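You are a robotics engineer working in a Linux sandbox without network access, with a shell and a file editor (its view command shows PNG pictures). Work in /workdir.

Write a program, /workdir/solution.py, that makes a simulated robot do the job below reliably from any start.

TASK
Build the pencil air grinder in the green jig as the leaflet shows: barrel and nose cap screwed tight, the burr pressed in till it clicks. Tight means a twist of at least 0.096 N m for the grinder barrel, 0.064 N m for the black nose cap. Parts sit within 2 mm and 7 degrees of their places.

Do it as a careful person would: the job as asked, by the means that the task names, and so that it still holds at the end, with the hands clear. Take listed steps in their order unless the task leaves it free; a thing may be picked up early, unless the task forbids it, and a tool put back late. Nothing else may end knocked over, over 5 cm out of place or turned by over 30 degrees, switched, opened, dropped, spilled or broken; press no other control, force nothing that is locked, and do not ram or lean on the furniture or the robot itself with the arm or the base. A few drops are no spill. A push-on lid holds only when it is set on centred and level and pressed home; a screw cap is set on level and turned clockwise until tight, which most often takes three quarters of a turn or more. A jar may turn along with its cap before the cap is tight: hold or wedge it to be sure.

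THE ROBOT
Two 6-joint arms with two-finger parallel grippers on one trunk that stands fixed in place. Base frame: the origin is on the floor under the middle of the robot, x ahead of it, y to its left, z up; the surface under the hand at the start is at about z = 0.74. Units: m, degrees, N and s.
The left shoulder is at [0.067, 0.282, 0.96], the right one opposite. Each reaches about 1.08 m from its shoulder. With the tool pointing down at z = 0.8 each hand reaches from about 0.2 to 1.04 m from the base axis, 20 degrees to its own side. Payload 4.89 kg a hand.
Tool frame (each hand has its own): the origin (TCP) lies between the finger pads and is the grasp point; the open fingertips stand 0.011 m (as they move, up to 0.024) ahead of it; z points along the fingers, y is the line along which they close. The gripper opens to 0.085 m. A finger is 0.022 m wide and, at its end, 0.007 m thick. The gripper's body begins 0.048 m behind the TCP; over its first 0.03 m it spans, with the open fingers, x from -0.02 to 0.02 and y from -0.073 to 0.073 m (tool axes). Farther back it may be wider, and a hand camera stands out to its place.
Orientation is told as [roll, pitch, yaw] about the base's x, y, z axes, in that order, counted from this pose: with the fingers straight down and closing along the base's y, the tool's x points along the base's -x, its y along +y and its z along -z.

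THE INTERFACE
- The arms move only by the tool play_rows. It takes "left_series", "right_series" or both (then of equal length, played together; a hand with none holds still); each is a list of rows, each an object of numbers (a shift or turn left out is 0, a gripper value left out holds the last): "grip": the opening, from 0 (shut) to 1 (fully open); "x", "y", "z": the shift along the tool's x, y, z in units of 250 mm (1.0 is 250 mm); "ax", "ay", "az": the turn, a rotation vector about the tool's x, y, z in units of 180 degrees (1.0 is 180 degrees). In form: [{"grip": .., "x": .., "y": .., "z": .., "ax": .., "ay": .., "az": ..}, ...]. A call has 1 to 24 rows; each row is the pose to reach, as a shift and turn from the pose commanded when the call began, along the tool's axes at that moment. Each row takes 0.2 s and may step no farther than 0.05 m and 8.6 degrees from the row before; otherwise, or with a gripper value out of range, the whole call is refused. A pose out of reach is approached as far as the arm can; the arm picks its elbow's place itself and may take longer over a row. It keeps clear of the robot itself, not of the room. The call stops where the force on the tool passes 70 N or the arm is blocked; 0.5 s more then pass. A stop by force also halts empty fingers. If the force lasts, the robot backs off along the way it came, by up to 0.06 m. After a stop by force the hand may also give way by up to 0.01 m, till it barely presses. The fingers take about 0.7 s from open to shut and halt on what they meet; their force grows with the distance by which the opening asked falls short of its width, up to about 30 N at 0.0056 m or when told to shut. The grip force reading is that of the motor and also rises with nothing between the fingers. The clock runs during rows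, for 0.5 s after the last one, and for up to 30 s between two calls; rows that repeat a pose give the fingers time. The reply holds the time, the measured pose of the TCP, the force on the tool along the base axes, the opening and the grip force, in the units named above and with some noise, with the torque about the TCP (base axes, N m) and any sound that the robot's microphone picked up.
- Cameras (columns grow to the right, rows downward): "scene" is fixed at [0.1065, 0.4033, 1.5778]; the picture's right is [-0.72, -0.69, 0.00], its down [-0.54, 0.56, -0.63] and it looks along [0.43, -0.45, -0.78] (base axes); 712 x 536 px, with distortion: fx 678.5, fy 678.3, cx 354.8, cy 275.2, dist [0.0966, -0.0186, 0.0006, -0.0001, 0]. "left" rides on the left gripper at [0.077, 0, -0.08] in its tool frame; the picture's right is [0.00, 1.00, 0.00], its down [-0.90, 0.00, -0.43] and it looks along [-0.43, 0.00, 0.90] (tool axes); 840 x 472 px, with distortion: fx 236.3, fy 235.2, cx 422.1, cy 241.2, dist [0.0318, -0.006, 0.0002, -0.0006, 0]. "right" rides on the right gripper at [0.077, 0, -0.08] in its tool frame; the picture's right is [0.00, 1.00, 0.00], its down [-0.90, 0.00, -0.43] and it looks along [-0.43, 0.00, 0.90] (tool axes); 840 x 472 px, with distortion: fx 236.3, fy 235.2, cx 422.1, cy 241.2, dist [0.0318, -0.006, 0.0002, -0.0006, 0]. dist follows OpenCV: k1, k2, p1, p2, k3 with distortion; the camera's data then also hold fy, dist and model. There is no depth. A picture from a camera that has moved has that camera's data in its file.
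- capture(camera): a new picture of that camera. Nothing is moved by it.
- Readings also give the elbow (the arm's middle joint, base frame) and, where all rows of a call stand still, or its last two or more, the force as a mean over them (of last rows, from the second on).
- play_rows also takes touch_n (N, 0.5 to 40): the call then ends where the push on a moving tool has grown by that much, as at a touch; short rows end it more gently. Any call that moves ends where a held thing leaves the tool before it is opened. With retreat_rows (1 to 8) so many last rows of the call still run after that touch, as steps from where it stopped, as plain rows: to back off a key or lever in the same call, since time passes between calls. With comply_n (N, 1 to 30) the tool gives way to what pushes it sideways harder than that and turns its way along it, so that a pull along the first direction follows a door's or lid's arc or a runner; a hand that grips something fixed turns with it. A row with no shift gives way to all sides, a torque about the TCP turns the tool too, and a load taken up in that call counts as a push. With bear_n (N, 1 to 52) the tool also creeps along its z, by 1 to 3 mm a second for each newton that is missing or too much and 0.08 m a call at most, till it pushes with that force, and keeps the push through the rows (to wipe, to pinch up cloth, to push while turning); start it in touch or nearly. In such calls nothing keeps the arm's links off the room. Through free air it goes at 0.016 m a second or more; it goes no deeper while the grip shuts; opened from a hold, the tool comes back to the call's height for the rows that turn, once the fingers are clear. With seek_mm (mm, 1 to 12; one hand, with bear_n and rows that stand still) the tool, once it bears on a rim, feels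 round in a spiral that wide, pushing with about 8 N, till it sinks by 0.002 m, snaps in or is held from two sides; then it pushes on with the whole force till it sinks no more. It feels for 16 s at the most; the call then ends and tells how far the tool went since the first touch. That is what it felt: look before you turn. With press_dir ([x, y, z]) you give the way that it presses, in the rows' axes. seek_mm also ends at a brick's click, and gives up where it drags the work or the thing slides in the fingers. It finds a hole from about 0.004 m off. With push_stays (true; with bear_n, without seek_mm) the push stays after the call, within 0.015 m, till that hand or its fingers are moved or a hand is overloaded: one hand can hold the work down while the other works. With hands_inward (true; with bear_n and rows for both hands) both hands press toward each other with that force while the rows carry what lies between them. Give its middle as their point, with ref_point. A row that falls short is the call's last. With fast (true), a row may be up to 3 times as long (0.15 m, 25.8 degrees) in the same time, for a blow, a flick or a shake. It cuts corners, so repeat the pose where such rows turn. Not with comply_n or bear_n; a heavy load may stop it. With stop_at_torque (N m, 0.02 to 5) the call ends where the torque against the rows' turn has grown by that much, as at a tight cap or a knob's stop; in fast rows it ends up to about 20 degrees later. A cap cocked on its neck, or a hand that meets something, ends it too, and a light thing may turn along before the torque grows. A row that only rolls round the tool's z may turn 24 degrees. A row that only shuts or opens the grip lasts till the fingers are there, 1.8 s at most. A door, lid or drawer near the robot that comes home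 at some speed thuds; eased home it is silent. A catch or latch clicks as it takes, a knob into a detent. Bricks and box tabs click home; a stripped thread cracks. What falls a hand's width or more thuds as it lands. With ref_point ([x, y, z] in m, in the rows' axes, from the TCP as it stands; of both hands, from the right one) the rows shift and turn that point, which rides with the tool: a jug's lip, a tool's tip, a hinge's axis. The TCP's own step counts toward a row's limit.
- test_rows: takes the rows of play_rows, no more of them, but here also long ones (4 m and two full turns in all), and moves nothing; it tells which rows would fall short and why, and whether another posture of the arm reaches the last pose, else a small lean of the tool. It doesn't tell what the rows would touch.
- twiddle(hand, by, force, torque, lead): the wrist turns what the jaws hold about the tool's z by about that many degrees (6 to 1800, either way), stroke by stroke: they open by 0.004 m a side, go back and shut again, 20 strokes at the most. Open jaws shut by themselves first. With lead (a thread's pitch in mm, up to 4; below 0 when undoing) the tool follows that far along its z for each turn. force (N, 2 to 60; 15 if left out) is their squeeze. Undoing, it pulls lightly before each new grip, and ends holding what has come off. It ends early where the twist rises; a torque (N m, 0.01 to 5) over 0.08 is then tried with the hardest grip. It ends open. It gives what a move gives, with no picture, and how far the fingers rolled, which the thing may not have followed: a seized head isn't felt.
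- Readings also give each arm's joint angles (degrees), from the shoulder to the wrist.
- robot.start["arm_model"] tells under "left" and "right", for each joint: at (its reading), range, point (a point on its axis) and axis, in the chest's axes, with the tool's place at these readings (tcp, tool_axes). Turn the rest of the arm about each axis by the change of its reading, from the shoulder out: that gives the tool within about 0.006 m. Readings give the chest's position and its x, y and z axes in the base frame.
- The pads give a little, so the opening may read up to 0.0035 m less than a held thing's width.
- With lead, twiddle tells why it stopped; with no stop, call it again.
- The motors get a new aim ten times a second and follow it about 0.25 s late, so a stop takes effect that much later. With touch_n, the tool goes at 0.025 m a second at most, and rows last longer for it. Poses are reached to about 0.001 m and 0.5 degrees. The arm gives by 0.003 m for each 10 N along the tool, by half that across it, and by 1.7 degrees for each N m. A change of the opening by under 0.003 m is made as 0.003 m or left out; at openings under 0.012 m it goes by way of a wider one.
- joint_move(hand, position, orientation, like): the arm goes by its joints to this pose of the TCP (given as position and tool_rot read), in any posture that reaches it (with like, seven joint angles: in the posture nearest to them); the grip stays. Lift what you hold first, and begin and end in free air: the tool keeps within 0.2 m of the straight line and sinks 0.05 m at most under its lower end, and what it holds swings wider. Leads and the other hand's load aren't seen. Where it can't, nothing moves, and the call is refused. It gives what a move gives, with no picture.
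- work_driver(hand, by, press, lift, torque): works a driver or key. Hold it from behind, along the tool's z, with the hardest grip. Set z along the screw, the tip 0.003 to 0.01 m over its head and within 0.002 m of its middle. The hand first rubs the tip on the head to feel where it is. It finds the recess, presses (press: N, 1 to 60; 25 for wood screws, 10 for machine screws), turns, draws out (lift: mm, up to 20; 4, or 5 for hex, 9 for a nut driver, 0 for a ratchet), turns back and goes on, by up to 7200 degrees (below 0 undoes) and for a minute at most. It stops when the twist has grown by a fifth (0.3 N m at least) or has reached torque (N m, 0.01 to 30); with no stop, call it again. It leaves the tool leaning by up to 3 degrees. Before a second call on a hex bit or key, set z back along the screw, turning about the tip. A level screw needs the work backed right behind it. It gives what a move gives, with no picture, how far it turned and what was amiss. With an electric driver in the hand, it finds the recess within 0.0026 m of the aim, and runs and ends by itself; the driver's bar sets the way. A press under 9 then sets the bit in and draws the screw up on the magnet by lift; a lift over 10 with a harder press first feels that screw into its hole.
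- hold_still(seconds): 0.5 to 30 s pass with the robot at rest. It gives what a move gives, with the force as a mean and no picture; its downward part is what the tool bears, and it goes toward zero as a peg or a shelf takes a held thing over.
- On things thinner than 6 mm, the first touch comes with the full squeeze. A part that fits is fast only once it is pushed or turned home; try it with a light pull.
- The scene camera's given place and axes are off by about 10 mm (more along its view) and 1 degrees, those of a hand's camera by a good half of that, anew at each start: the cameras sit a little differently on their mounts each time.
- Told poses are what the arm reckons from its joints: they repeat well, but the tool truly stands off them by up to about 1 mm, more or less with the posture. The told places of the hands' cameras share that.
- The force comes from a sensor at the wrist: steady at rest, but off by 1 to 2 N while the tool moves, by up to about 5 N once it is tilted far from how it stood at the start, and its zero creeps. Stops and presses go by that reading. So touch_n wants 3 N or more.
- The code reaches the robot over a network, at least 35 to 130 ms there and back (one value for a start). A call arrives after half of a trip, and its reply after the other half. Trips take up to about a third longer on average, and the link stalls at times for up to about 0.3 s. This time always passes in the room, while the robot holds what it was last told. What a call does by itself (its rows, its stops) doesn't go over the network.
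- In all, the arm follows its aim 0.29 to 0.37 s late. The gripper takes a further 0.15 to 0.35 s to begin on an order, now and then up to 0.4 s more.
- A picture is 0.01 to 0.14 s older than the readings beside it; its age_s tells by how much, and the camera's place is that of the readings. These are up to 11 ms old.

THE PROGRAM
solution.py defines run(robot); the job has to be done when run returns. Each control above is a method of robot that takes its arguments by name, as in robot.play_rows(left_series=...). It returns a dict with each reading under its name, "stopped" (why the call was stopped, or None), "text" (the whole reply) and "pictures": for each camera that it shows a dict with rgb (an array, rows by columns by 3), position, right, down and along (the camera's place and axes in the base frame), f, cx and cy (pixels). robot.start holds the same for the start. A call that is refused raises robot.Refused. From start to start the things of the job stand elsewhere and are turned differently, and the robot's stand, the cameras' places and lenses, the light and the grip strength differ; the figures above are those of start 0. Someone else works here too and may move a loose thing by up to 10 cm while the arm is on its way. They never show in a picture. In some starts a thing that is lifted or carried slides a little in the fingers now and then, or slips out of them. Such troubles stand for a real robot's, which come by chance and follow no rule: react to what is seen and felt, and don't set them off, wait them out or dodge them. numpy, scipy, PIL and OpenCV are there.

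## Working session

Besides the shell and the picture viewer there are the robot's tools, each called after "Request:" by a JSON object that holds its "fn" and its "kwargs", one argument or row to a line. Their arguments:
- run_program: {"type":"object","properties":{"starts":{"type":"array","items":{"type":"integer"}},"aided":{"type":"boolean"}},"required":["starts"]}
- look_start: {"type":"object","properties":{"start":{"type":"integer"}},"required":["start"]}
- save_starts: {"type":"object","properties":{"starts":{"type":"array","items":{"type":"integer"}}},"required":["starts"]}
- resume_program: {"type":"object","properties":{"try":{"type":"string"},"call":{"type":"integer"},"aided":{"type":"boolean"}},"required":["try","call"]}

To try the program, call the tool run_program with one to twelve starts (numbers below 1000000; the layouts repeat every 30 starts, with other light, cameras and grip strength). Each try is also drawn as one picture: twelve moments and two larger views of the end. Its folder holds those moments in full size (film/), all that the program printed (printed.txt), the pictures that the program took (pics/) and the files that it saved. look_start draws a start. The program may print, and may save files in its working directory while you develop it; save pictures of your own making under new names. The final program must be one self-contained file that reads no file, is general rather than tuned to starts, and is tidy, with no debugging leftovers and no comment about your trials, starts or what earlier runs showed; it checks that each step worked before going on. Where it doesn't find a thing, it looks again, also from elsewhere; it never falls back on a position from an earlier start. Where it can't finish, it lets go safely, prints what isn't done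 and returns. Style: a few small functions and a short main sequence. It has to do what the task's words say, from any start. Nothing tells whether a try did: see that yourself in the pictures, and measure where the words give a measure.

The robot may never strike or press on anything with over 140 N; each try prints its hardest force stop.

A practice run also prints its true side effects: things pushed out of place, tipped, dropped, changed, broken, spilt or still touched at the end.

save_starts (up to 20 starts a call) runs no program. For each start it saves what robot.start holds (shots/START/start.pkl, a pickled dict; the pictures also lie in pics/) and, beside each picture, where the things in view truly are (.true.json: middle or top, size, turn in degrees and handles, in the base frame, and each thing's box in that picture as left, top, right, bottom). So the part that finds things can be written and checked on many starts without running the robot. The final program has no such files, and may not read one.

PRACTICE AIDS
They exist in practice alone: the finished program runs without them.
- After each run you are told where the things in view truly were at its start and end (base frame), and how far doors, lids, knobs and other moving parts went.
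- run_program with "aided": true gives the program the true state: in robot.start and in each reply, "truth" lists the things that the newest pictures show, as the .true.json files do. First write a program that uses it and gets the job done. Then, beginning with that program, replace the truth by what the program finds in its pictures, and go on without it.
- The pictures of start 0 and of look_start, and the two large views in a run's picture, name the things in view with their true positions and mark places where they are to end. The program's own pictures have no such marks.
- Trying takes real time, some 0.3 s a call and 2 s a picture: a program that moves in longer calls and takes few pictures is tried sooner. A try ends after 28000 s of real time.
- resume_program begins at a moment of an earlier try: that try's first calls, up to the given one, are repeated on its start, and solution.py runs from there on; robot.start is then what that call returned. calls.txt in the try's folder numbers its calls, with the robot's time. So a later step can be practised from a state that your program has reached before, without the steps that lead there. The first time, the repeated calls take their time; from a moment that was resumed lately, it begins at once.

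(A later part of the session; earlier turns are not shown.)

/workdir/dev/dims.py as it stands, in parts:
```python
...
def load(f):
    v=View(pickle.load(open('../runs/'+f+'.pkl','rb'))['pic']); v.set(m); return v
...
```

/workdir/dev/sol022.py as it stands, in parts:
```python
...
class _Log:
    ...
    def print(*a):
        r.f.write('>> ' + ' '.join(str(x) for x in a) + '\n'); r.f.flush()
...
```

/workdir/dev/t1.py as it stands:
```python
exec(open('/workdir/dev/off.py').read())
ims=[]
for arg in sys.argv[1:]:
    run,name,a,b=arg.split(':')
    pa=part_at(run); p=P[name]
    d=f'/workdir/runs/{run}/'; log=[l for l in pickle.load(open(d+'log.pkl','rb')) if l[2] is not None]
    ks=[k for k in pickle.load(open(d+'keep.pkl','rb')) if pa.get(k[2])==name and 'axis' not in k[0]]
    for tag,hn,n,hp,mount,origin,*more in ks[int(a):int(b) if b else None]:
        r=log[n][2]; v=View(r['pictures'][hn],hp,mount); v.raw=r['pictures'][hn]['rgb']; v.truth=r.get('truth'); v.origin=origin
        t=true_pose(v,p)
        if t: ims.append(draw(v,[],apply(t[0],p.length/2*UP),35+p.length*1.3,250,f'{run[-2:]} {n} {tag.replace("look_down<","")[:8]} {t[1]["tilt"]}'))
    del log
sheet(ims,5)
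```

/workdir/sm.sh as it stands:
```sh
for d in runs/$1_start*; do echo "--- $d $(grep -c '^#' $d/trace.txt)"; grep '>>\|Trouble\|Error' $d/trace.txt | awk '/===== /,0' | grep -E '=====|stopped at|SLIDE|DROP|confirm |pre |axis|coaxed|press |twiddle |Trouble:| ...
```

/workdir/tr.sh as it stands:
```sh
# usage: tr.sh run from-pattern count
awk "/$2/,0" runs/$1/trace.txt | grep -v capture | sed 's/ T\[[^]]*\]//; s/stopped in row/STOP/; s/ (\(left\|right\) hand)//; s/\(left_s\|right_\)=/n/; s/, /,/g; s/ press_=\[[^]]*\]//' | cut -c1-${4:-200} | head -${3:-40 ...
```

Request:
{"fn": "run_program", "kwargs": {
  "starts": [94,95,96,97,100,101,104,105,107,109,117,118],
  "aided": true
}}

```text
start 94: the program ran to its end; ended at 1031 s after 553 calls; force stops 0; side effects: none; picture: runs/022_start94/film.png
truly, at the start (base frame, m): inlet stem middle [0.736, -0.193, 0.772], turned 97.0 degrees; green seal middle [0.454, 0.21, 0.763], turned -54.0 degrees; ribbed throttle sleeve middle [0.535, 0.2, 0.771], turned -54.0 degrees; green seal middle [0.518, 0.12, 0.763], turned -54.0 degrees; red end plate middle [0.488, 0.099, 0.747], turned 69.0 degrees; vaned rotor middle [0.567, 0.155, 0.793], turned -54.0 degrees; brass liner middle [0.503, 0.245, 0.775], turned -54.0 degrees; blue-sealed bearing middle [0.51, -0.082, 0.765], turned -101.0 degrees; white silencer middle [0.569, -0.093, 0.768], turned -101.0 degrees; grinder barrel middle [0.548, -0.201, 0.797], turned -101.0 degrees; black nose cap middle [0.489, -0.189, 0.769], turned -101.0 degrees; golden burr middle [0.5, -0.136, 0.772], turned -101.0 degrees; right parts board middle [0.529, -0.141, 0.752], turned -101.0 degrees; left parts board middle [0.511, 0.182, 0.752], turned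 -54.0 degrees
truly, at the end (base frame, m): inlet stem middle [0.648, 0.025, 0.788], turned 153.0 degrees; green seal middle [0.648, 0.025, 0.787], turned -78.0 degrees; ribbed throttle sleeve middle [0.648, 0.025, 0.799], turned -67.0 degrees; green seal middle [0.648, 0.025, 0.811], turned -118.0 degrees; red end plate middle [0.648, 0.025, 0.822], turned -156.0 degrees; vaned rotor middle [0.648, 0.025, 0.861], turned -51.0 degrees; brass liner middle [0.648, 0.025, 0.843], turned -52.0 degrees; blue-sealed bearing middle [0.648, 0.025, 0.861], turned -131.0 degrees; white silencer middle [0.525, 0.031, 0.747], turned 28.0 degrees; grinder barrel middle [0.548, -0.201, 0.797], turned -101.0 degrees; black nose cap middle [0.489, -0.189, 0.769], turned -101.0 degrees; golden burr middle [0.5, -0.136, 0.772], turned -101.0 degrees; left parts board middle [0.511, 0.182, 0.752], turned -54.0 degrees; right parts board middle [0.529, -0.141, 0.752], turned -101.0 degrees
real 1232 cpu 54

start 95: the program ran to its end; ended at 1142 s after 537 calls; force stops 0; side effects: none; picture: runs/022_start95/film.png
truly, at the start (base frame, m): inlet stem middle [0.816, -0.218, 0.772], turned 147.0 degrees; green seal middle [0.714, 0.264, 0.763], turned -86.0 degrees; ribbed throttle sleeve middle [0.778, 0.213, 0.771], turned -86.0 degrees; green seal middle [0.723, 0.154, 0.763], turned -86.0 degrees; red end plate middle [0.609, 0.042, 0.747], turned 155.0 degrees; vaned rotor middle [0.782, 0.159, 0.793], turned -86.0 degrees; brass liner middle [0.774, 0.268, 0.775], turned -86.0 degrees; blue-sealed bearing middle [0.618, -0.138, 0.765], turned -82.0 degrees; white silencer middle [0.677, -0.129, 0.768], turned -82.0 degrees; grinder barrel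 middle [0.693, -0.238, 0.797], turned -82.0 degrees; black nose cap middle [0.633, -0.246, 0.769], turned -82.0 degrees; golden burr middle [0.626, -0.192, 0.772], turned -82.0 degrees; right parts board middle [0.655, -0.188, 0.752], turned -82.0 degrees; left parts board middle [0.748, 0.211, 0.752], turned -86.0 degrees
truly, at the end (base frame, m): inlet stem middle [0.698, 0.025, 0.788], turned 148.0 degrees; green seal middle [0.698, 0.025, 0.787], turned -86.0 degrees; ribbed throttle sleeve middle [0.698, 0.025, 0.799], turned -56.0 degrees; green seal middle [0.698, 0.025, 0.811], turned -142.0 degrees; red end plate middle [0.698, 0.025, 0.822], turned 155.0 degrees; vaned rotor middle [0.698, 0.025, 0.861], turned -166.0 degrees; brass liner middle [0.698, 0.025, 0.843], turned -76.0 degrees; blue-sealed bearing middle [0.698, 0.025, 0.861], turned -85.0 degrees; white silencer middle [0.698, 0.025, 0.872], turned -85.0 degrees; grinder barrel middle [0.698, 0.025, 0.85], turned -33.0 degrees; black nose cap middle [0.698, 0.025, 0.889], turned -81.0 degrees; golden burr middle [0.698, 0.025, 0.909], turned -54.0 degrees; right parts board middle [0.654, -0.188, 0.752], turned -81.0 degrees
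real 1668 cpu 70

start 96: the program ran to its end; ended at 610 s after 335 calls; force stops 0; side effects: none; picture: runs/022_start96/film.png
truly, at the start (base frame, m): inlet stem middle [0.615, -0.165, 0.75], turned 80.0 degrees; green seal middle [0.492, 0.282, 0.763], turned -114.0 degrees; ribbed throttle sleeve middle [0.524, 0.208, 0.771], turned -114.0 degrees; green seal middle [0.447, 0.182, 0.763], turned -114.0 degrees; red end plate middle [0.66, 0.296, 0.747], turned 172.0 degrees; vaned rotor middle [0.502, 0.157, 0.793], turned -114.0 degrees; brass liner middle [0.546, 0.258, 0.775], turned -114.0 degrees; blue-sealed bearing middle [0.472, -0.129, 0.765], turned -94.0 degrees; white silencer middle [0.532, -0.133, 0.768], turned -94.0 degrees; grinder barrel middle [0.525, -0.243, 0.797], turned -94.0 degrees; black nose cap middle [0.465, -0.239, 0.769], turned -94.0 degrees; golden burr middle [0.469, -0.184, 0.772], turned -94.0 degrees; leaflet middle [0.752, -0.071, 0.873], turned -90.0 degrees; left parts board middle [0.497, 0.22, 0.752], turned -114.0 degrees; right parts board middle [0.499, -0.186, 0.752], turned -94.0 degrees
truly, at the end (base frame, m): inlet stem middle [0.548, 0.025, 0.788], turned -147.0 degrees; green seal middle [0.548, 0.025, 0.787], turned -28.0 degrees; ribbed throttle sleeve middle [0.548, 0.025, 0.799], turned 152.0 degrees; green seal middle [0.548, 0.025, 0.811], turned -49.0 degrees; red end plate middle [0.548, 0.025, 0.826], turned 179.0 degrees; vaned rotor middle [0.502, 0.157, 0.793], turned -114.0 degrees; brass liner middle [0.546, 0.258, 0.775], turned -114.0 degrees; blue-sealed bearing middle [0.472, -0.129, 0.765], turned -94.0 degrees; white silencer middle [0.532, -0.133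, 0.768], turned -94.0 degrees; grinder barrel middle [0.525, -0.243, 0.797], turned -94.0 degrees; black nose cap middle [0.465, -0.239, 0.769], turned -94.0 degrees; golden burr middle [0.469, -0.184, 0.772], turned -94.0 degrees; left parts board middle [0.497, 0.22, 0.752], turned -114.0 degrees; right parts board middle [0.499, -0.186, 0.752], turned -94.0 degrees
real 807 cpu 45

start 97: the program ran to its end; ended at 559 s after 304 calls; force stops 0; side effects: none; picture: runs/022_start97/film.png
truly, at the start (base frame, m): inlet stem middle [0.717, -0.046, 0.75], turned 57.0 degrees; green seal middle [0.561, 0.178, 0.763], turned -63.0 degrees; ribbed throttle sleeve middle [0.64, 0.156, 0.771], turned -63.0 degrees; green seal middle [0.611, 0.08, 0.763], turned -63.0 degrees; red end plate middle [0.834, 0.115, 0.747], turned 72.0 degrees; vaned rotor middle [0.665, 0.107, 0.793], turned -63.0 degrees; brass liner middle [0.615, 0.205, 0.775], turned -63.0 degrees; blue-sealed bearing middle [0.771, -0.121, 0.765], turned -122.0 degrees; white silencer middle [0.822, -0.154, 0.768], turned -122.0 degrees; grinder barrel middle [0.763, -0.246, 0.797], turned -122.0 degrees; black nose cap middle [0.712, -0.214, 0.769], turned -122.0 degrees; golden burr middle [0.742, -0.168, 0.772], turned -122.0 degrees; right parts board middle [0.767, -0.184, 0.752], turned -122.0 degrees; left parts board middle [0.613, 0.142, 0.752], turned -63.0 degrees
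truly, at the end (base frame, m): inlet stem middle [0.748, 0.025, 0.788], turned -147.0 degrees; green seal middle [0.748, 0.025, 0.787], turned -63.0 degrees; ribbed throttle sleeve middle [0.748, 0.025, 0.799], turned -40.0 degrees; green seal middle [0.748, 0.025, 0.811], turned -64.0 degrees; red end plate middle [0.748, 0.025, 0.822], turned 79.0 degrees; vaned rotor middle [0.632, -0.02, 0.746], turned 15.0 degrees; brass liner middle [0.615, 0.205, 0.775], turned -63.0 degrees; blue-sealed bearing middle [0.771, -0.121, 0.765], turned -122.0 degrees; white silencer middle [0.822, -0.154, 0.768], turned -122.0 degrees; grinder barrel middle [0.763, -0.246, 0.797], turned -122.0 degrees; black nose cap middle [0.712, -0.214, 0.769], turned -122.0 degrees; golden burr middle [0.742, -0.168, 0.772], turned -122.0 degrees; left parts board middle [0.613, 0.142, 0.752], turned -63.0 degrees
real 756 cpu 59

start 100: the program ran to its end; ended at 1238 s after 625 calls; force stops 0; side effects: none; picture: runs/022_start100/film.png
truly, at the start (base frame, m): inlet stem middle [0.596, 0.013, 0.78], turned -116.0 degrees; green seal middle [0.58, 0.215, 0.763], turned -83.0 degrees; ribbed throttle sleeve middle [0.646, 0.168, 0.771], turned -83.0 degrees; green seal middle [0.594, 0.106, 0.763], turned -83.0 degrees; red end plate middle [0.516, 0.18, 0.747], turned -23.0 degrees; vaned rotor middle [0.654, 0.114, 0.793], turned -83.0 degrees; brass liner middle [0.639, 0.223, 0.775], turned -83.0 degrees; blue-sealed bearing middle [0.582, -0.164, 0.765], turned -81.0 degrees; white silencer middle [0.641, -0.155, 0.768], turned -81.0 degrees; grinder barrel middle [0.658, -0.263, 0.797], turned -81.0 degrees; black nose cap middle [0.599, -0.273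, 0.769], turned -81.0 degrees; golden burr middle [0.591, -0.218, 0.772], turned -81.0 degrees; right parts board middle [0.62, -0.214, 0.752], turned -81.0 degrees; left parts board middle [0.617, 0.165, 0.752], turned -83.0 degrees; leaflet middle [0.825, -0.005, 0.873], turned -90.0 degrees
truly, at the end (base frame, m): inlet stem middle [0.598, -0.025, 0.788], turned 148.0 degrees; green seal middle [0.598, -0.025, 0.787], turned -74.0 degrees; ribbed throttle sleeve middle [0.598, -0.025, 0.799], turned -56.0 degrees; green seal middle [0.598, -0.025, 0.811], turned -40.0 degrees; red end plate middle [0.598, -0.025, 0.822], turned -21.0 degrees; vaned rotor middle [0.598, -0.025, 0.861], turned 89.0 degrees; brass liner middle [0.598, -0.025, 0.843], turned -58.0 degrees; blue-sealed bearing middle [0.598, -0.025, 0.861], turned -83.0 degrees; white silencer middle [0.598, -0.025, 0.872], turned 27.0 degrees; grinder barrel middle [0.598, -0.025, 0.85], turned -84.0 degrees; black nose cap middle [0.598, -0.025, 0.889], turned -80.0 degrees; golden burr middle [0.565, -0.031, 0.75], turned 53.0 degrees; right parts board middle [0.62, -0.214, 0.752], turned -81.0 degrees; left parts board middle [0.617, 0.165, 0.752], turned -83.0 degrees
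real 1870 cpu 77

start 101: the program ran to its end; ended at 1208 s after 536 calls; force stops 0; side effects: none; picture: runs/022_start101/film.png
truly, at the start (base frame, m): inlet stem middle [0.679, 0.114, 0.772], turned 106.0 degrees; green seal middle [0.7, 0.275, 0.763], turned -60.0 degrees; ribbed throttle sleeve middle [0.78, 0.258, 0.771], turned -60.0 degrees; green seal middle [0.756, 0.18, 0.763], turned -60.0 degrees; red end plate middle [0.873, -0.005, 0.747], turned 10.0 degrees; vaned rotor middle [0.807, 0.21, 0.793], turned -60.0 degrees; brass liner middle [0.752, 0.306, 0.775], turned -60.0 degrees; blue-sealed bearing middle [0.66, -0.121, 0.765], turned -124.0 degrees; white silencer middle [0.71, -0.154, 0.768], turned -124.0 degrees; grinder barrel middle [0.649, -0.246, 0.797], turned -124.0 degrees; black nose cap middle [0.599, -0.212, 0.769], turned -124.0 degrees; golden burr middle [0.63, -0.167, 0.772], turned -124.0 degrees; left parts board middle [0.754, 0.243, 0.752], turned -60.0 degrees; right parts board middle [0.655, -0.183, 0.752], turned -124.0 degrees
truly, at the end (base frame, m): inlet stem middle [0.748, 0.025, 0.788], turned 28.0 degrees; green seal middle [0.748, 0.025, 0.787], turned -72.0 degrees; ribbed throttle sleeve middle [0.748, 0.025, 0.799], turned -65.0 degrees; green seal middle [0.748, 0.025, 0.811], turned -68.0 degrees; red end plate middle [0.748, 0.025, 0.822], turned 7.0 degrees; vaned rotor middle [0.748, 0.025, 0.861], turned -104.0 degrees; brass liner middle [0.748, 0.025, 0.843], turned -63.0 degrees; blue-sealed bearing middle [0.748, 0.025, 0.861], turned -33.0 degrees; white silencer middle [0.748, 0.025, 0.872], turned -129.0 degrees; grinder barrel middle [0.748, 0.025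, 0.85], turned -149.0 degrees; black nose cap middle [0.748, 0.025, 0.889], turned -125.0 degrees; golden burr middle [0.748, 0.025, 0.909], turned -146.0 degrees; right parts board middle [0.655, -0.183, 0.752], turned -124.0 degrees
real 1777 cpu 111

start 104: the program ran to its end; ended at 1141 s after 530 calls; force stops 0; side effects: none; picture: runs/022_start104/film.png
truly, at the start (base frame, m): inlet stem middle [0.744, -0.121, 0.75], turned 72.0 degrees; green seal middle [0.568, 0.224, 0.763], turned -88.0 degrees; ribbed throttle sleeve middle [0.63, 0.171, 0.771], turned -88.0 degrees; green seal middle [0.572, 0.114, 0.763], turned -88.0 degrees; red end plate middle [0.703, 0.041, 0.747], turned -122.0 degrees; vaned rotor middle [0.632, 0.116, 0.793], turned -88.0 degrees; brass liner middle [0.628, 0.226, 0.775], turned -88.0 degrees; blue-sealed bearing middle [0.628, -0.164, 0.765], turned -76.0 degrees; white silencer middle [0.686, -0.15, 0.768], turned -76.0 degrees; grinder barrel middle [0.713, -0.256, 0.797], turned -76.0 degrees; black nose cap middle [0.655, -0.271, 0.769], turned -76.0 degrees; golden burr middle [0.641, -0.218, 0.772], turned -76.0 degrees; right parts board middle [0.67, -0.21, 0.752], turned -76.0 degrees; left parts board middle [0.6, 0.17, 0.752], turned -88.0 degrees
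truly, at the end (base frame, m): inlet stem middle [0.698, -0.025, 0.788], turned 149.0 degrees; green seal middle [0.698, -0.025, 0.787], turned 76.0 degrees; ribbed throttle sleeve middle [0.699, -0.025, 0.799], turned -54.0 degrees; green seal middle [0.699, -0.025, 0.811], turned -85.0 degrees; red end plate middle [0.698, -0.025, 0.822], turned 77.0 degrees; vaned rotor middle [0.699, -0.025, 0.861], turned -93.0 degrees; brass liner middle [0.698, -0.025, 0.843], turned -89.0 degrees; blue-sealed bearing middle [0.698, -0.025, 0.861], turned -79.0 degrees; white silencer middle [0.699, -0.025, 0.872], turned -79.0 degrees; grinder barrel middle [0.698, -0.025, 0.85], turned -74.0 degrees; black nose cap middle [0.698, -0.025, 0.889], turned -47.0 degrees; golden burr middle [0.699, -0.025, 0.909], turned -76.0 degrees; left parts board middle [0.6, 0.17, 0.752], turned -88.0 degrees; right parts board middle [0.67, -0.21, 0.752], turned -76.0 degrees
real 1753 cpu 65

start 105: the program ran to its end; ended at 1138 s after 543 calls; force stops 0; side effects: none; picture: runs/022_start105/film.png
truly, at the start (base frame, m): inlet stem middle [0.747, 0.128, 0.754], turned -91.0 degrees; green seal middle [0.679, 0.283, 0.763], turned -82.0 degrees; ribbed throttle sleeve middle [0.746, 0.237, 0.771], turned -82.0 degrees; green seal middle [0.694, 0.174, 0.763], turned -82.0 degrees; red end plate middle [0.812, 0.343, 0.747], turned 137.0 degrees; vaned rotor middle [0.754, 0.182, 0.793], turned -82.0 degrees; brass liner middle [0.739, 0.291, 0.775], turned -82.0 degrees; blue-sealed bearing middle [0.701, -0.124, 0.765], turned -101.0 degrees; white silencer middle [0.76, -0.136, 0.768], turned -101.0 degrees; grinder barrel middle [0.739,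 -0.244, 0.797], turned -101.0 degrees; black nose cap middle [0.68, -0.232, 0.769], turned -101.0 degrees; golden burr middle [0.691, -0.178, 0.772], turned -101.0 degrees; right parts board middle [0.72, -0.184, 0.752], turned -101.0 degrees; left parts board middle [0.716, 0.233, 0.752], turned -82.0 degrees; leaflet middle [0.951, -0.06, 0.873], turned -99.0 degrees
truly, at the end (base frame, m): inlet stem middle [0.748, 0.025, 0.788], turned -92.0 degrees; green seal middle [0.748, 0.026, 0.787], turned -83.0 degrees; ribbed throttle sleeve middle [0.748, 0.025, 0.799], turned 176.0 degrees; green seal middle [0.748, 0.025, 0.811], turned 13.0 degrees; red end plate middle [0.748, 0.025, 0.822], turned 168.0 degrees; vaned rotor middle [0.748, 0.025, 0.861], turned -79.0 degrees; brass liner middle [0.748, 0.026, 0.843], turned -86.0 degrees; blue-sealed bearing middle [0.748, 0.025, 0.861], turned -107.0 degrees; white silencer middle [0.748, 0.025, 0.872], turned -107.0 degrees; grinder barrel middle [0.748, 0.025, 0.85], turned -107.0 degrees; black nose cap middle [0.748, 0.025, 0.889], turned -155.0 degrees; golden burr middle [0.631, -0.017, 0.743], turned -163.0 degrees; left parts board middle [0.718, 0.235, 0.752], turned -81.0 degrees
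real 1678 cpu 85

start 107: the program ran to its end; ended at 1010 s after 575 calls; force stops 0; side effects: none; picture: runs/022_start107/film.png
truly, at the start (base frame, m): inlet stem middle [0.553, 0.073, 0.78], turned 160.0 degrees; green seal middle [0.428, 0.304, 0.763], turned -121.0 degrees; ribbed throttle sleeve middle [0.45, 0.226, 0.771], turned -121.0 degrees; green seal middle [0.371, 0.21, 0.763], turned -121.0 degrees; red end plate middle [0.46, -0.02, 0.747], turned 23.0 degrees; vaned rotor middle [0.422, 0.179, 0.793], turned -121.0 degrees; brass liner middle [0.479, 0.273, 0.775], turned -121.0 degrees; blue-sealed bearing middle [0.414, -0.169, 0.765], turned -53.0 degrees; white silencer middle [0.462, -0.133, 0.768], turned -53.0 degrees; grinder barrel middle [0.529, -0.22, 0.797], turned -53.0 degrees; black nose cap middle [0.481, -0.257, 0.769], turned -53.0 degrees; golden burr middle [0.448, -0.213, 0.772], turned -53.0 degrees; right parts board middle [0.472, -0.195, 0.752], turned -53.0 degrees; leaflet middle [0.827, -0.007, 0.873], turned -94.0 degrees; left parts board middle [0.425, 0.242, 0.752], turned -121.0 degrees
truly, at the end (base frame, m): inlet stem middle [0.548, 0.025, 0.788], turned -147.0 degrees; green seal middle [0.548, 0.025, 0.787], turned -112.0 degrees; ribbed throttle sleeve middle [0.548, 0.025, 0.799], turned -114.0 degrees; green seal middle [0.548, 0.025, 0.811], turned -110.0 degrees; red end plate middle [0.548, 0.025, 0.822], turned 23.0 degrees; vaned rotor middle [0.549, 0.025, 0.861], turned 4.0 degrees; brass liner middle [0.549, 0.025, 0.843], turned -112.0 degrees; blue-sealed bearing middle [0.549, 0.025, 0.861], turned -152.0 degrees; white silencer middle [0.426, 0.002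, 0.747], turned -74.0 degrees; grinder barrel middle [0.529, -0.22, 0.797], turned -53.0 degrees; black nose cap middle [0.481, -0.257, 0.769], turned -53.0 degrees; golden burr middle [0.448, -0.213, 0.772], turned -53.0 degrees; left parts board middle [0.425, 0.242, 0.752], turned -121.0 degrees; right parts board middle [0.472, -0.195, 0.752], turned -53.0 degrees
real 1299 cpu 71

start 109: the program ran to its end; ended at 1159 s after 516 calls; force stops 0; side effects: none; picture: runs/022_start109/film.png
truly, at the start (base frame, m): inlet stem middle [0.475, -0.22, 0.772], turned -122.0 degrees; green seal middle [0.436, 0.058, 0.763], turned -129.0 degrees; ribbed throttle sleeve middle [0.448, -0.022, 0.771], turned -129.0 degrees; green seal middle [0.367, -0.027, 0.763], turned -129.0 degrees; red end plate middle [0.641, 0.092, 0.747], turned 0.0 degrees; vaned rotor middle [0.413, -0.065, 0.793], turned -129.0 degrees; brass liner middle [0.483, 0.02, 0.775], turned -129.0 degrees; blue-sealed bearing middle [0.523, -0.215, 0.765], turned -88.0 degrees; white silencer middle [0.583, -0.213, 0.768], turned -88.0 degrees; grinder barrel middle [0.586, -0.323, 0.797], turned -88.0 degrees; black nose cap middle [0.526, -0.324, 0.769], turned -88.0 degrees; golden burr middle [0.525, -0.269, 0.772], turned -88.0 degrees; right parts board middle [0.555, -0.269, 0.752], turned -88.0 degrees; left parts board middle [0.425, -0.003, 0.752], turned -129.0 degrees; leaflet middle [0.798, -0.072, 0.873], turned -86.0 degrees
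truly, at the end (base frame, m): inlet stem middle [0.548, -0.075, 0.788], turned -32.0 degrees; green seal middle [0.548, -0.075, 0.787], turned -125.0 degrees; ribbed throttle sleeve middle [0.548, -0.075, 0.799], turned -132.0 degrees; green seal middle [0.548, -0.075, 0.811], turned -132.0 degrees; red end plate middle [0.548, -0.075, 0.822], turned -2.0 degrees; vaned rotor middle [0.548, -0.075, 0.861], turned -132.0 degrees; brass liner middle [0.548, -0.075, 0.843], turned -131.0 degrees; blue-sealed bearing middle [0.548, -0.075, 0.861], turned -95.0 degrees; white silencer middle [0.548, -0.075, 0.872], turned -95.0 degrees; grinder barrel middle [0.548, -0.075, 0.85], turned -91.0 degrees; black nose cap middle [0.548, -0.075, 0.889], turned -22.0 degrees; golden burr middle [0.548, -0.075, 0.909], turned 10.0 degrees; right parts board middle [0.554, -0.268, 0.752], turned -89.0 degrees
real 1717 cpu 69

start 117: the program ran to its end; ended at 654 s after 336 calls; force stops 0; side effects: none; picture: runs/022_start117/film.png
truly, at the start (base frame, m): inlet stem middle [0.841, -0.027, 0.75], turned -94.0 degrees; green seal middle [0.624, 0.188, 0.763], turned -71.0 degrees; ribbed throttle sleeve middle [0.699, 0.155, 0.771], turned -71.0 degrees; green seal middle [0.66, 0.084, 0.763], turned -71.0 degrees; red end plate middle [0.822, 0.16, 0.747], turned 153.0 degrees; vaned rotor middle [0.716, 0.103, 0.793], turned -71.0 degrees; brass liner middle [0.681, 0.207, 0.775], turned -71.0 degrees; blue-sealed bearing middle [0.677, -0.161, 0.765], turned -120.0 degrees; white silencer middle [0.729, -0.191, 0.768], turned -120.0 degrees; grinder barrel middle [0.674, -0.286, 0.797], turned -120.0 degrees; black nose cap middle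 [0.622, -0.256, 0.769], turned -120.0 degrees; golden burr middle [0.649, -0.208, 0.772], turned -120.0 degrees; right parts board middle [0.675, -0.223, 0.752], turned -120.0 degrees; left parts board middle [0.67, 0.146, 0.752], turned -71.0 degrees
truly, at the end (base frame, m): inlet stem middle [0.748, -0.025, 0.788], turned -87.0 degrees; green seal middle [0.748, -0.025, 0.787], turned -145.0 degrees; ribbed throttle sleeve middle [0.748, -0.025, 0.799], turned -56.0 degrees; green seal middle [0.748, -0.025, 0.811], turned -72.0 degrees; red end plate middle [0.748, -0.025, 0.822], turned 158.0 degrees; vaned rotor middle [0.631, -0.036, 0.745], turned -165.0 degrees; brass liner middle [0.681, 0.207, 0.775], turned -71.0 degrees; blue-sealed bearing middle [0.677, -0.161, 0.765], turned -120.0 degrees; white silencer middle [0.729, -0.191, 0.768], turned -120.0 degrees; grinder barrel middle [0.674, -0.286, 0.797], turned -120.0 degrees; black nose cap middle [0.622, -0.256, 0.769], turned -120.0 degrees; golden burr middle [0.649, -0.208, 0.772], turned -120.0 degrees; right parts board middle [0.675, -0.223, 0.752], turned -120.0 degrees
real 876 cpu 67

start 118: the program ran to its end; ended at 629 s after 352 calls; force stops 0; side effects: none; picture: runs/022_start118/film.png
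truly, at the start (base frame, m): inlet stem middle [0.643, -0.138, 0.772], turned -161.0 degrees; green seal middle [0.514, 0.217, 0.763], turned -126.0 degrees; ribbed throttle sleeve middle [0.531, 0.138, 0.771], turned -126.0 degrees; green seal middle [0.45, 0.128, 0.763], turned -126.0 degrees; red end plate middle [0.713, -0.084, 0.747], turned -166.0 degrees; vaned rotor middle [0.498, 0.093, 0.793], turned -126.0 degrees; brass liner middle [0.563, 0.182, 0.775], turned -126.0 degrees; blue-sealed bearing middle [0.543, -0.135, 0.765], turned -107.0 degrees; white silencer middle [0.601, -0.153, 0.768], turned -107.0 degrees; grinder barrel middle [0.569, -0.258, 0.797], turned -107.0 degrees; black nose cap middle [0.511, -0.24, 0.769], turned -107.0 degrees; golden burr middle [0.527, -0.188, 0.772], turned -107.0 degrees; right parts board middle [0.556, -0.196, 0.752], turned -107.0 degrees; left parts board middle [0.506, 0.155, 0.752], turned -126.0 degrees; leaflet middle [0.884, -0.059, 0.873], turned -94.0 degrees
truly, at the end (base frame, m): inlet stem middle [0.598, -0.025, 0.788], turned -150.0 degrees; green seal middle [0.598, -0.025, 0.787], turned -97.0 degrees; ribbed throttle sleeve middle [0.598, -0.025, 0.799], turned -3.0 degrees; green seal middle [0.598, -0.025, 0.811], turned -135.0 degrees; red end plate middle [0.598, -0.025, 0.822], turned -180.0 degrees; vaned rotor middle [0.534, -0.054, 0.749], turned -100.0 degrees; brass liner middle [0.563, 0.182, 0.775], turned -126.0 degrees; blue-sealed bearing middle [0.543, -0.135, 0.765], turned -107.0 degrees; white silencer middle [0.601, -0.153, 0.768], turned -107.0 degrees; grinder barrel middle [0.569, -0.258, 0.797], turned -107.0 degrees; black nose cap middle [0.511, -0.24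, 0.769], turned -107.0 degrees; golden burr middle [0.527, -0.188, 0.772], turned -107.0 degrees; right parts board middle [0.556, -0.196, 0.752], turned -107.0 degrees; left parts board middle [0.506, 0.155, 0.752], turned -126.0 degrees
real 850 cpu 54
```

```bash
cd /workdir; sh sm.sh 022 | sed 's/Trouble:Traceback(mostrecentcalllast): <run_path>.//' | awk -F'|' '/^---/{printf "%s ", substr($0,14,9); next} {n=gsub(/DROPPED/,"D"); print n, "drops;", $NF}' | cut -c1-330; for a in 94:silencer 97:rotor 100:burr 105:burr 107:silencer 117:rotor 118:rotor; do echo == $a; sh tr.sh 022_start${a%:*} "===== ${a#*:}" 400 200 | awk '/DROPPED/,0' | grep -E 'recognise|strays \[\[|truth-est' | head -6; done
```

```text
start100  9 drops;  burr: D R CRAMPED3336.74 p0.48 MISSED CRAMPED2781.78 p0.46 MISSED CRAMPED3306.11 p0.44 MISSED CRAMPED3208.12 MISSED CRAMPED2907.3 p0.46 MISSED CRAMPED3302.16 p0.45 MISSED CRAMPED3125.86 p0.44 MISSED CRAMPED3153.78 MISSED CRAMPED2408.24 p0.41 MISSED Trouble:theburrwouldnotgoin
start101  8 drops;  burr: D R @133.7 P0.9 P-0.4
start104  4 drops;  burr: @134.7 P0.8 P-0.6
start105  9 drops;  burr: D R Trouble:thereisnoroomtobringtheburrtothejig PUT
start107  7 drops;  silenc: D R R PUT R PUT R PUT R PUT R PUT R PUT R PUT R p0.36 PUT R p0.32 PUT R R Trouble:thesilencerwouldnotgoin
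start109  4 drops;  burr: D R MISSED p0.07 c0.17 c0.15 R PUT R @134.1 P-0.2
start117  5 drops;  rotor: D R D R Trouble:thereisnoroomtobringtherotortothejig PUT
start118  3 drops;  brass: a0.33 a0.17 a0.1 Trouble:therotorisnolongerinitsplace
start94 5 7 drops;  silenc: D R PUT R p0.28 R PUT R PUT D R p0.34 PUT R p0.31 PUT R PUT R PUT R PUT R Trouble:thesilencerwouldnotgoin
start95 5 6 drops;  burr: D R @142.9 @143.0 @134.1 P1.0 P-0.3
start96 3 4 drops;  red: D H6.0 Trouble:theredendplateisnottobefound
start97 3 4 drops;  rotor: D H-2.5 R Trouble:thereisnoroomtobringtherotortothejig PUT
== 94:silencer
>> strays [[-40.0,-110.0,0.51]]
>> strays [[-38.0,-110.0,0.47]]
>> recognise [[1.09,0.66,-38.5,-109.56,0.0,283.98,89.73],[0.88,0.52,-39.03,-109.83,12.0,103.33,87.21],[0.85,0.54,-37.99,-110.18,0.0,14.61,63.88]]
>>    truth-est silencer [ 0.1 -0.4 -2.5] tilt 90 89.73 yaw 15.0
>>    truth-est rotor [-0.8 -0.3 -1.7] tilt 0 0.0 yaw -51.0
>>    truth-est silencer [-0.2  0.8 -3.2] tilt 90 83.97 yaw 15.0
== 97:rotor
>> strays [[-98.0,12.0,0.41]]
>> strays [[-100.0,12.0,0.37]]
>> recognise [[1.08,0.65,-99.74,-1.16,0.0,268.84,88.0],[1.08,0.65,-99.76,-1.17,0.0,268.83,87.93],[1.08,0.64,-99.75,-1.17,0.0,268.83,87.97]]
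>>    truth-est rotor [ 0.2 -0.  -0.2] tilt 90 88.0 yaw 180.0
>>    truth-est red end plate [ 0.3 -0.6  0.1] tilt 0 0.0 yaw 79.0
>>    truth-est rotor [-0.1  0.1  1. ] tilt 90 91.77 yaw 180.0
== 100:burr
>> strays [[-42.0,2.0,0.17],[-14.0,238.0,0.08],[-10.0,194.0,0.07],[48.0,188.0,0.06]]
>> strays [[-42.0,2.0,0.16],[-10.0,194.0,0.08],[48.0,188.0,0.07]]
>> recognise [[1.27,0.84,-33.32,-5.72,8.0,317.85,85.43],[1.27,0.84,-33.34,-5.72,8.0,317.78,85.07],[1.27,0.84,-33.45,-5.71,8.0,317.52,83.69]]
>>    truth-est burr [ 0.4 -0.2 -1.3] tilt 84 85.43 yaw 53.0
>>    truth-est rotor [ 0.  -0.3 -0.2] tilt 0 0.0 yaw 89.0
>>    truth-est burr [-0.  -0.2 -1.4] tilt 84 84.99 yaw 53.0
== 105:burr
>> strays [[-42.0,-68.0,0.22]]
>> strays [[-60.0,218.0,0.08],[-42.0,-68.0,0.21],[-2.0,214.0,0.1],[8.0,164.0,0.07]]
>> recognise [[1.43,0.96,-42.21,-72.73,0.0,273.96,85.2],[1.41,0.95,-42.09,-72.8,0.0,274.18,86.2],[1.41,0.93,-42.26,-72.71,0.0,273.89,84.6]]
>>    truth-est burr [0.3 0.4 0.5] tilt 87 85.2 yaw 6.0
>>    truth-est rotor [-0.3  0.3  0.7] tilt 0 0.0 yaw -79.0
>>    truth-est burr [0.6 0.5 1. ] tilt 87 87.37 yaw 6.0
== 107:silencer
>> strays [[-36.0,-106.0,0.55]]
>> strays [[-34.0,-106.0,0.49]]
>> recognise [[0.83,0.39,-34.8,-105.95,0.0,71.87,85.78],[0.78,0.48,-34.4,-106.25,0.0,340.99,64.63],[0.67,0.36,-35.84,-105.89,0.0,343.67,74.33]]
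>>    truth-est silencer [ 0.2 -0.1 -1.4] tilt 90 85.78 yaw -19.0
>> strays [[-34.0,-106.0,0.5]]
>> strays [[-34.0,-106.0,0.48]]
== 117:rotor
>> strays [[8.0,64.0,0.37]]
>> strays [[8.0,62.0,0.37]]
>> recognise [[1.05,0.73,8.31,61.84,0.0,302.37,79.13],[1.05,0.73,8.3,61.84,0.0,302.36,79.04],[1.05,0.73,8.31,61.84,0.0,302.37,79.15]]
>>    truth-est rotor [-0.   0.2 -1.5] tilt 81 79.13 yaw -161.0
>>    truth-est red end plate [-0.  -0.1 -0.4] tilt 0 0.0 yaw 158.0
>>    truth-est rotor [ 0.3  0.  -2.4] tilt 81 77.51 yaw -161.0
== 118:rotor
>> strays [[-52.0,100.0,0.36]]
>> strays [[-62.0,104.0,0.38]]
>> recognise [[0.98,0.67,-51.78,99.51,0.0,334.69,102.97],[0.98,0.67,-51.78,99.51,0.0,334.69,102.96],[0.93,0.56,-52.02,99.53,0.0,335.46,93.82]]
>>    truth-est rotor [-0.  -0.4 -0.3] tilt 103 102.97 yaw -113.0
>>    truth-est red end plate [ 0.2  0.9 -0.5] tilt 0 0.0 yaw -169.0
>>    truth-est rotor [ 0.3 -0.2 -0.1] tilt 103 102.58 yaw -113.0
```

```bash
cd /workdir && sh tr.sh 022_start94 "===== silencer" 400 190 | awk '/DROPPED/,0' | grep -E 'recognise|est silencer|held|put down|STOP|heard' | head -24; python dev/t1.py "022_start94:silencer:4:14" "022_start107:silencer:4:9" "022_start96:red end plate:4:6" "022_start100:burr:5:8"
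```

```text
>> recognise [[1.09,0.66,-38.5,-109.56,0.0,283.98,89.73],[0.88,0.52,-39.03,-109.83,12.0,103.33,87.21],[0.85,0.54,-37.99,-110.18,0.0,14.61,63.88]]
>>    truth-est silencer [ 0.1 -0.4 -2.5] tilt 90 89.73 yaw 15.0
>>    truth-est silencer [-0.2  0.8 -3.2] tilt 90 83.97 yaw 15.0
>> held [ 9.01 -6.25  3.87] [-0.53  0.84  0.1 ] 19.2
>> put down [-120    0    0] -75 0
#381  n24 touch_=3 t697.9 r [528.7,24.9,768.5] [-0.1,0.1,-74.9] F[1.1,0.4,1.1] w14.3 g34.7 STOP 21: touch
>> recognise [[1.0,0.65,-115.99,-13.78,0.0,279.59,83.5],[0.89,0.52,-116.05,-13.52,0.0,279.55,85.28],[0.89,0.52,-116.37,-11.6,0.0,276.44,85.41]]
>>    truth-est silencer [-1.4  0.8 -3.2] tilt 90 83.5 yaw 99.0
>> recognise [[1.22,0.8,-117.44,-12.76,0.0,9.71,93.02],[0.94,0.6,-116.01,-13.98,0.0,277.87,87.08],[0.75,0.44,-116.74,-12.62,0.0,0.0,0.0]]
>>    truth-est silencer [ 0.  -0.2 -2.9] tilt 90 93.02 yaw 99.0
>>    truth-est silencer [-0.4  0.2 -3.1] tilt 90 95.39 yaw 99.0
>> held [1.92 0.   4.79] [-1.   0.  -0.1] 15.6
>> put down [-120    0    0] -75 5.59
#419  n24 touch_=3 t771.9 r [529.1,22.7,769.7] [0.1,5.7,-74.7] F[1.0,0.8,0.1] w15.6 g35.2 STOP 17: touch
>> recognise [[1.07,0.63,-121.21,4.98,0.0,284.71,88.09],[1.05,0.61,-121.17,4.92,0.0,284.65,87.73],[0.74,0.45,-121.22,5.28,0.0,14.69,64.3]]
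>>    truth-est silencer [-0.2  0.  -2.7] tilt 90 88.09 yaw -165.0
>>    truth-est silencer [ 0.1  0.3 -2.8] tilt 90 87.5 yaw -165.0
>> held [2.86 0.   0.5 ] [-0.86  0.    0.51] 15.6
>> put down [-120    0    0] -75 0
#438  n24 t807.6 r [528.8,26.1,878.6] [-0.1,-0.1,-52.4] F[1.7,0.0,0.1] w0.0 g24.9 heard: thud | STOP 24: the held thing left the tool; the commanded pose is now the measured one
>> recognise [[0.93,0.51,-118.51,-2.34,0.0,69.58,86.82],[0.82,0.52,-118.4,-3.24,0.0,62.57,77.56],[0.81,0.55,-117.57,-4.22,0.0,336.13,64.66]]
>>    truth-est silencer [-0.9 -0.7 -2.9] tilt 90 86.82 yaw 67.0
>>    truth-est silencer [-0.8  0.  -2.6] tilt 90 89.07 yaw 67.0
>> held [3.02 0.   0.02] [-0.88  0.    0.48] 14.0
```

View /workdir/pics/a.png

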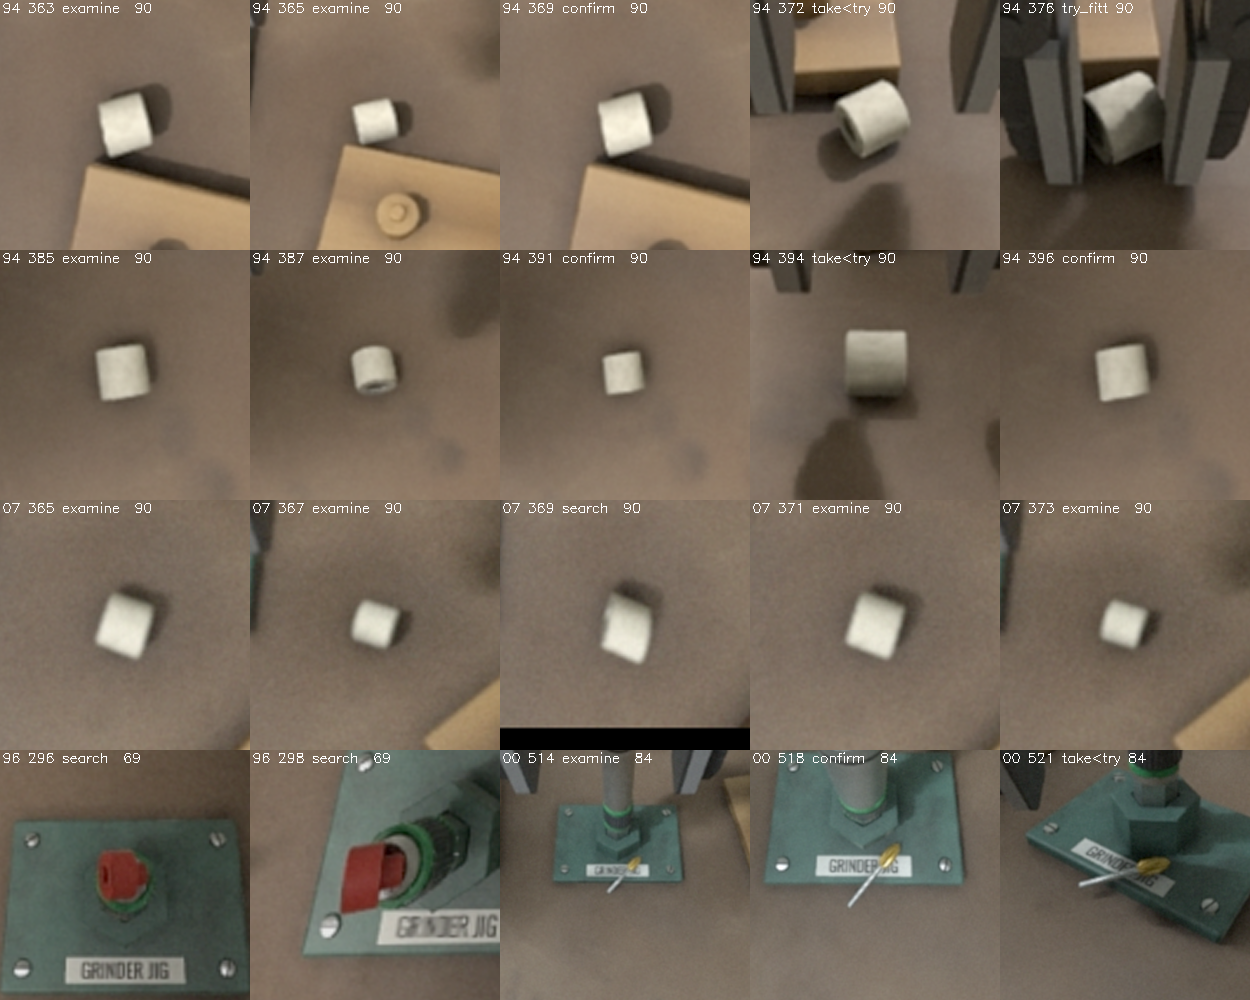

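```bash
cd /workdir && grep -h -E 'rise|calib' runs/022_start94/trace.txt; for a in 97:rotor 105:burr 117:rotor; do sh tr.sh 022_start${a%:*} "===== ${a#*:}" 400 200 | grep -B1 '>> held' | tail -2; done;  sh tr.sh 022_start118 "===== rotor" 400 180 | awk '/>> held/{n++} n>=2' | head -42
```

```text
>> calib right [ 2.81  1.24  6.85  0.17 -0.42 -0.49  2.42 -1.   -0.15] 0.93
>> calib left [ 0.21  2.55  5.77 -0.43  0.03  0.83  1.58 -0.67  0.13] 0.93
>> rise -0.2
>> rise 1.7
#294  n1 t534.9 l [647.6,7.6,767.1] [0.1,0.0,88.7] F[0.3,0.1,0.3] w6.7 g35.2 
>> held [54.31  0.    3.04] [-1.    0.   -0.03] 6.7
#533  n1 t1115.2 r [706.5,-61.1,763.9] [-0.1,0.2,94.2] F[0.1,-0.1,-0.1] w6.5 g40.3 
>> held [32.66  0.    1.34] [-1.    0.    0.04] 6.5
#326  n1 t627.5 l [762.3,27.5,774.7] [-0.2,-0.1,120.9] F[0.4,0.6,0.0] w6.7 g24.2 
>> held [49.34  0.   -6.07] [-0.99  0.    0.14] 6.7
>> held [-53.37   0.    15.38] [ 0.98  0.   -0.22] 6.7
#315  n3 t558.1 l [560.2,67.2,783.7] [0.0,0.1,-25.3] F[0.3,-0.4,-0.6] w6.7 g39.1 
>> put down [-120   30    0] -75 0
#316  n12 t561.3 l [478.3,4.6,876.4] [0.0,-0.2,-74.9] F[1.1,0.1,-0.7] w6.7 g38.7 
#317  n5 t562.9 l [478.3,4.7,784.8] [0.0,-0.2,-74.9] F[0.2,-0.2,-0.2] w6.7 g39.6 
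#318  n24 touch_=3 t567.2 l [478.2,5.3,768.6] [0.0,-0.2,-74.9] F[0.8,-0.5,-0.2] w6.7 g39.6 STOP 19: touch
#319  n1 t568.5 l [478.2,5.4,768.6] [0.0,-0.2,-74.9] F[0.6,-0.3,-0.2] w16.8 g0.0 
#320  n5 t570.1 l [477.9,4.9,798.3] [0.0,-0.3,-74.9] F[0.2,-0.3,-0.5] w16.8 g0.1 
#321  n13 t573.4 l [549.5,16.6,871.3] [-0.1,0.3,-0.1] F[0.0,-0.3,-0.1] w49.9 g0.1 
>> strays [[-124.0,48.0,0.36]]
#323  n8 t575.8 l [458.8,18.4,871.2] [-0.1,0.2,-0.1] F[0.4,-0.1,0.1] w49.9 g0.0 
>> recognise [[1.05,0.65,-123.59,47.54,0.0,283.42,88.79],[1.04,0.64,-123.6,47.54,0.0,283.4,88.73],[1.0,0.6,-123.72,47.64,0.0,284.59,93.62]]
>>    truth-est rotor [-0.2 -0.5 -0.4] tilt 90 88.79 yaw -166.0
#325  n14 t583.7 l [672.6,-29.9,871.7] [0.1,-0.1,-0.1] F[0.0,-0.6,-0.1] w49.9 g0.0 
>> axis [-0.11 -0.5 ] 1.0
>>    truth-est red end plate [ 0.3  0.6 -0.5] tilt 0 0.0 yaw -169.0
#327  n10 t587.2 l [549.3,18.4,871.9] [0.1,-0.2,-0.1] F[0.2,-0.8,-0.3] w20.8 g0.0 
>> confirm [-0.11 -0.06  0.    0.25 -0.55] 0.68
#329  n16 t591.4 l [478.5,5.9,871.4] [-0.3,0.1,103.1] F[0.0,-0.1,0.0] w20.8 g0.1 
#330  n5 t593.0 l [478.3,6.1,791.3] [-0.2,0.1,103.6] F[0.1,-0.2,0.1] w20.8 g0.0 
>> pre [-123.53   47.17    0.    284.4    91.24] 0.58
>>    truth-est rotor [-0.2 -0.3  0.3] tilt 90 89.94 yaw -166.0
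#332  n2 t594.2 l [477.4,5.7,785.6] [-0.3,0.1,103.6] F[0.5,-0.3,-0.5] w20.8 g0.0 
#333  n8 touch_=4 t596.5 l [477.7,5.9,766.9] [-0.2,0.1,103.6] F[0.4,-0.5,-0.2] w20.8 g0.1 
#334  n1 t597.7 l [477.8,5.9,766.9] [0.3,0.1,103.6] F[0.6,-0.5,0.0] w6.7 g39.3 
>> held [54.86  0.    2.89] [-1.  0. -0.] 6.7
#336  n3 t599.0 l [478.8,6.1,781.6] [0.2,0.1,103.6] F[0.1,-0.5,-1.0] w6.7 g39.7 
#337  n20 t603.7 l [613.0,-10.4,917.5] [-127.6,89.9,-82.6] F[-0.5,-2.1,1.1] w6.7 g39.1 
>> firm 0
>>    truth-est rotor [-0.1 -0.6 -0.7] tilt 0 0.08 yaw 121.0
#338  n4 t605.1 l [613.1,-10.7,888.5] [-95.3,90.0,-50.2] F[-0.4,-2.4,0.4] w6.7 g39.1 
#339  n1 t606.0 l [613.1,-10.7,888.7] [-100.6,90.0,-55.6] F[-0.3,-2.2,0.6] w6.7 g39.4 
#340  n11 touch_=3 t608.8 l [613.0,-10.7,881.9] [-107.4,90.0,-62.3] F[-1.0,-1.8,1.2] w6.7 g39.7 
#341  n1 touch_=3 t609.7 l [613.0,-10.7,881.9] [-97.7,90.0,-52.7] F[-0.9,-2.0,1.4] w6.7 g39.2 
#342  n7 touch_=3 t611.5 l [612.8,-10.6,878.1] [-127.6,90.0,-82.5] F[0.3,-2.2,2.0] w6.7 g39.1 STOP 7: touch
>> stopped at 66.7
#343  n1 t612.8 l [612.8,-10.6,878.0] [-120.6,90.0,-75.5] F[0.1,-2.2,0.8] w16.8 g0.1 
#344  n5 t614.4 l [612.8,-10.7,908.3] [-98.0,90.0,-52.9] F[-0.2,-2.3,1.4] w16.8 g0.0 
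>> ===== brass liner
#345  n17 t618.5 l [673.1,-29.7,923.1] [-0.2,0.2,-0.1] F[0.6,-0.5,-0.4] w16.8 g0.0 
>> axis [-1.93 -1.19] 0.33
>>    truth-est rotor [ -61.9  -27.7 -112.5] tilt 84 0.0 yaw -100.0
```

```bash
cd /workdir && (for r in 94 95 96 97 100 101; do python dev/replay.py 022_start$r /workdir/dev/sol022.py; done) 2>&1 | tail -12
```

```text
real 65 cpu 62
real 72 cpu 97
real 42 cpu 57
real 61 cpu 92
real 74 cpu 95
real 155 cpu 183
```

```bash
cd /workdir && (for r in 104 105 107 109 117 118; do python dev/replay.py 022_start$r /workdir/dev/sol022.py; done) 2>&1 | tail -12
```

```text
real 60 cpu 80
real 99 cpu 114
real 65 cpu 80
real 72 cpu 88
real 89 cpu 110
real 58 cpu 65
```

```bash
cd /workdir && python - <<'E'
import pickle
log=[l for l in pickle.load(open('runs/022_start118/log.pkl','rb')) if l[2] is not None]
for n in range(339,347):
    print(n,[(t['name'][-5:],t['centre'],t['tilt']) for t in log[n][2].get('truth') or [] if 'rotor' in t['name'] or 'red' in t['name']])
import numpy as np
np.set_printoptions(precision=1,suppress=True)
for r in log[345][1]['left_series'][:8]: print(np.array([r[k] for k in 'xyz'])*250,np.array([r[k] for k in ('ax','ay','az')])*180)
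E
grep -B8 'rise 1.7' runs/022_start94/trace.txt | cut -c1-170 | tail -4; grep -h 'rise' runs/02*/trace.txt | awk '{printf "%s ",$3}'
```

```text
339 [('plate', [0.598, -0.025, 0.822], 0), ('rotor', [0.598, -0.026, 0.871], 0)]
340 [('plate', [0.598, -0.025, 0.822], 0), ('rotor', [0.598, -0.026, 0.865], 0)]
341 [('plate', [0.598, -0.025, 0.822], 0), ('rotor', [0.598, -0.026, 0.865], 0)]
342 [('plate', [0.598, -0.025, 0.822], 0), ('rotor', [0.598, -0.026, 0.861], 0)]
343 [('plate', [0.598, -0.025, 0.822], 0), ('rotor', [0.595, -0.024, 0.861], 4)]
344 [('plate', [0.598, -0.026, 0.822], 1), ('rotor', [0.584, -0.049, 0.785], 97)]
345 [('plate', [0.598, -0.025, 0.822], 0), ('rotor', [0.534, -0.054, 0.749], 84)]
346 [('plate', [0.598, -0.025, 0.822], 0), ('rotor', [0.534, -0.054, 0.749], 84)]
[15.3  0.   0. ] [-0.  0. -0.]
[18.4 -2.9 -2. ] [-1.5 -7.4  1.5]
[21.4 -5.7 -3.6] [ -2.9 -14.8   2.9]
[24.4 -8.5 -4.8] [ -4.4 -22.2   4.4]
[ 27.2 -11.1  -5.6] [ -5.9 -29.6   5.9]
[ 29.7 -13.6  -6.1] [ -7.4 -37.    7.4]
[ 31.7 -16.   -6.3] [ -8.8 -44.4   8.8]
[ 33.  -18.3  -6.1] [-10.3 -51.8  10.3]
#68  right_=2 t158.6 r [647.6, 26.5, 871.9] [0.3, 0.0, 0.1] F[0.2, -1.3, -0.4] T[0.19, 0.01, 0.01] w20.0 g0.0 
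#69  right_=3 t160.0 r [647.4, 26.3, 804.9] [0.3, 0.0, 0.1] F[0.7, -0.1, -0.2] T[0.02, 0.11, 0.02] w20.0 g0.0 
#70  right_=24 touch_=3 t164.1 r [647.2, 26.5, 795.7] [0.3, 0.0, 0.1] F[0.3, 0.6, 1.2] T[-0.09, 0.05, 0.01] w20.0 g0.2 stopped in row 17 (right hand): touch
>> rise 1.7
0.0 0.4 0.2 0.6 0.6 0.8 -0.1 0.0 0.2 0.3 0.5 0.1 0.1 -0.1 0.4 0.4 0.4 0.1 0.3 -0.2 0.6 0.5 -0.4 -0.1 0.4 0.2 0.7 0.2 -0.4 0.4 -0.4 0.2 0.1 0.2 0.7 0.3 0.4 -0.7 -0.1 0.1 -0.4 0.3 0.4 -0.3 0.4 0.5 -0.2 1.7 0.2 -0.3 -0.1 0.4 -0.1 0.2 
```

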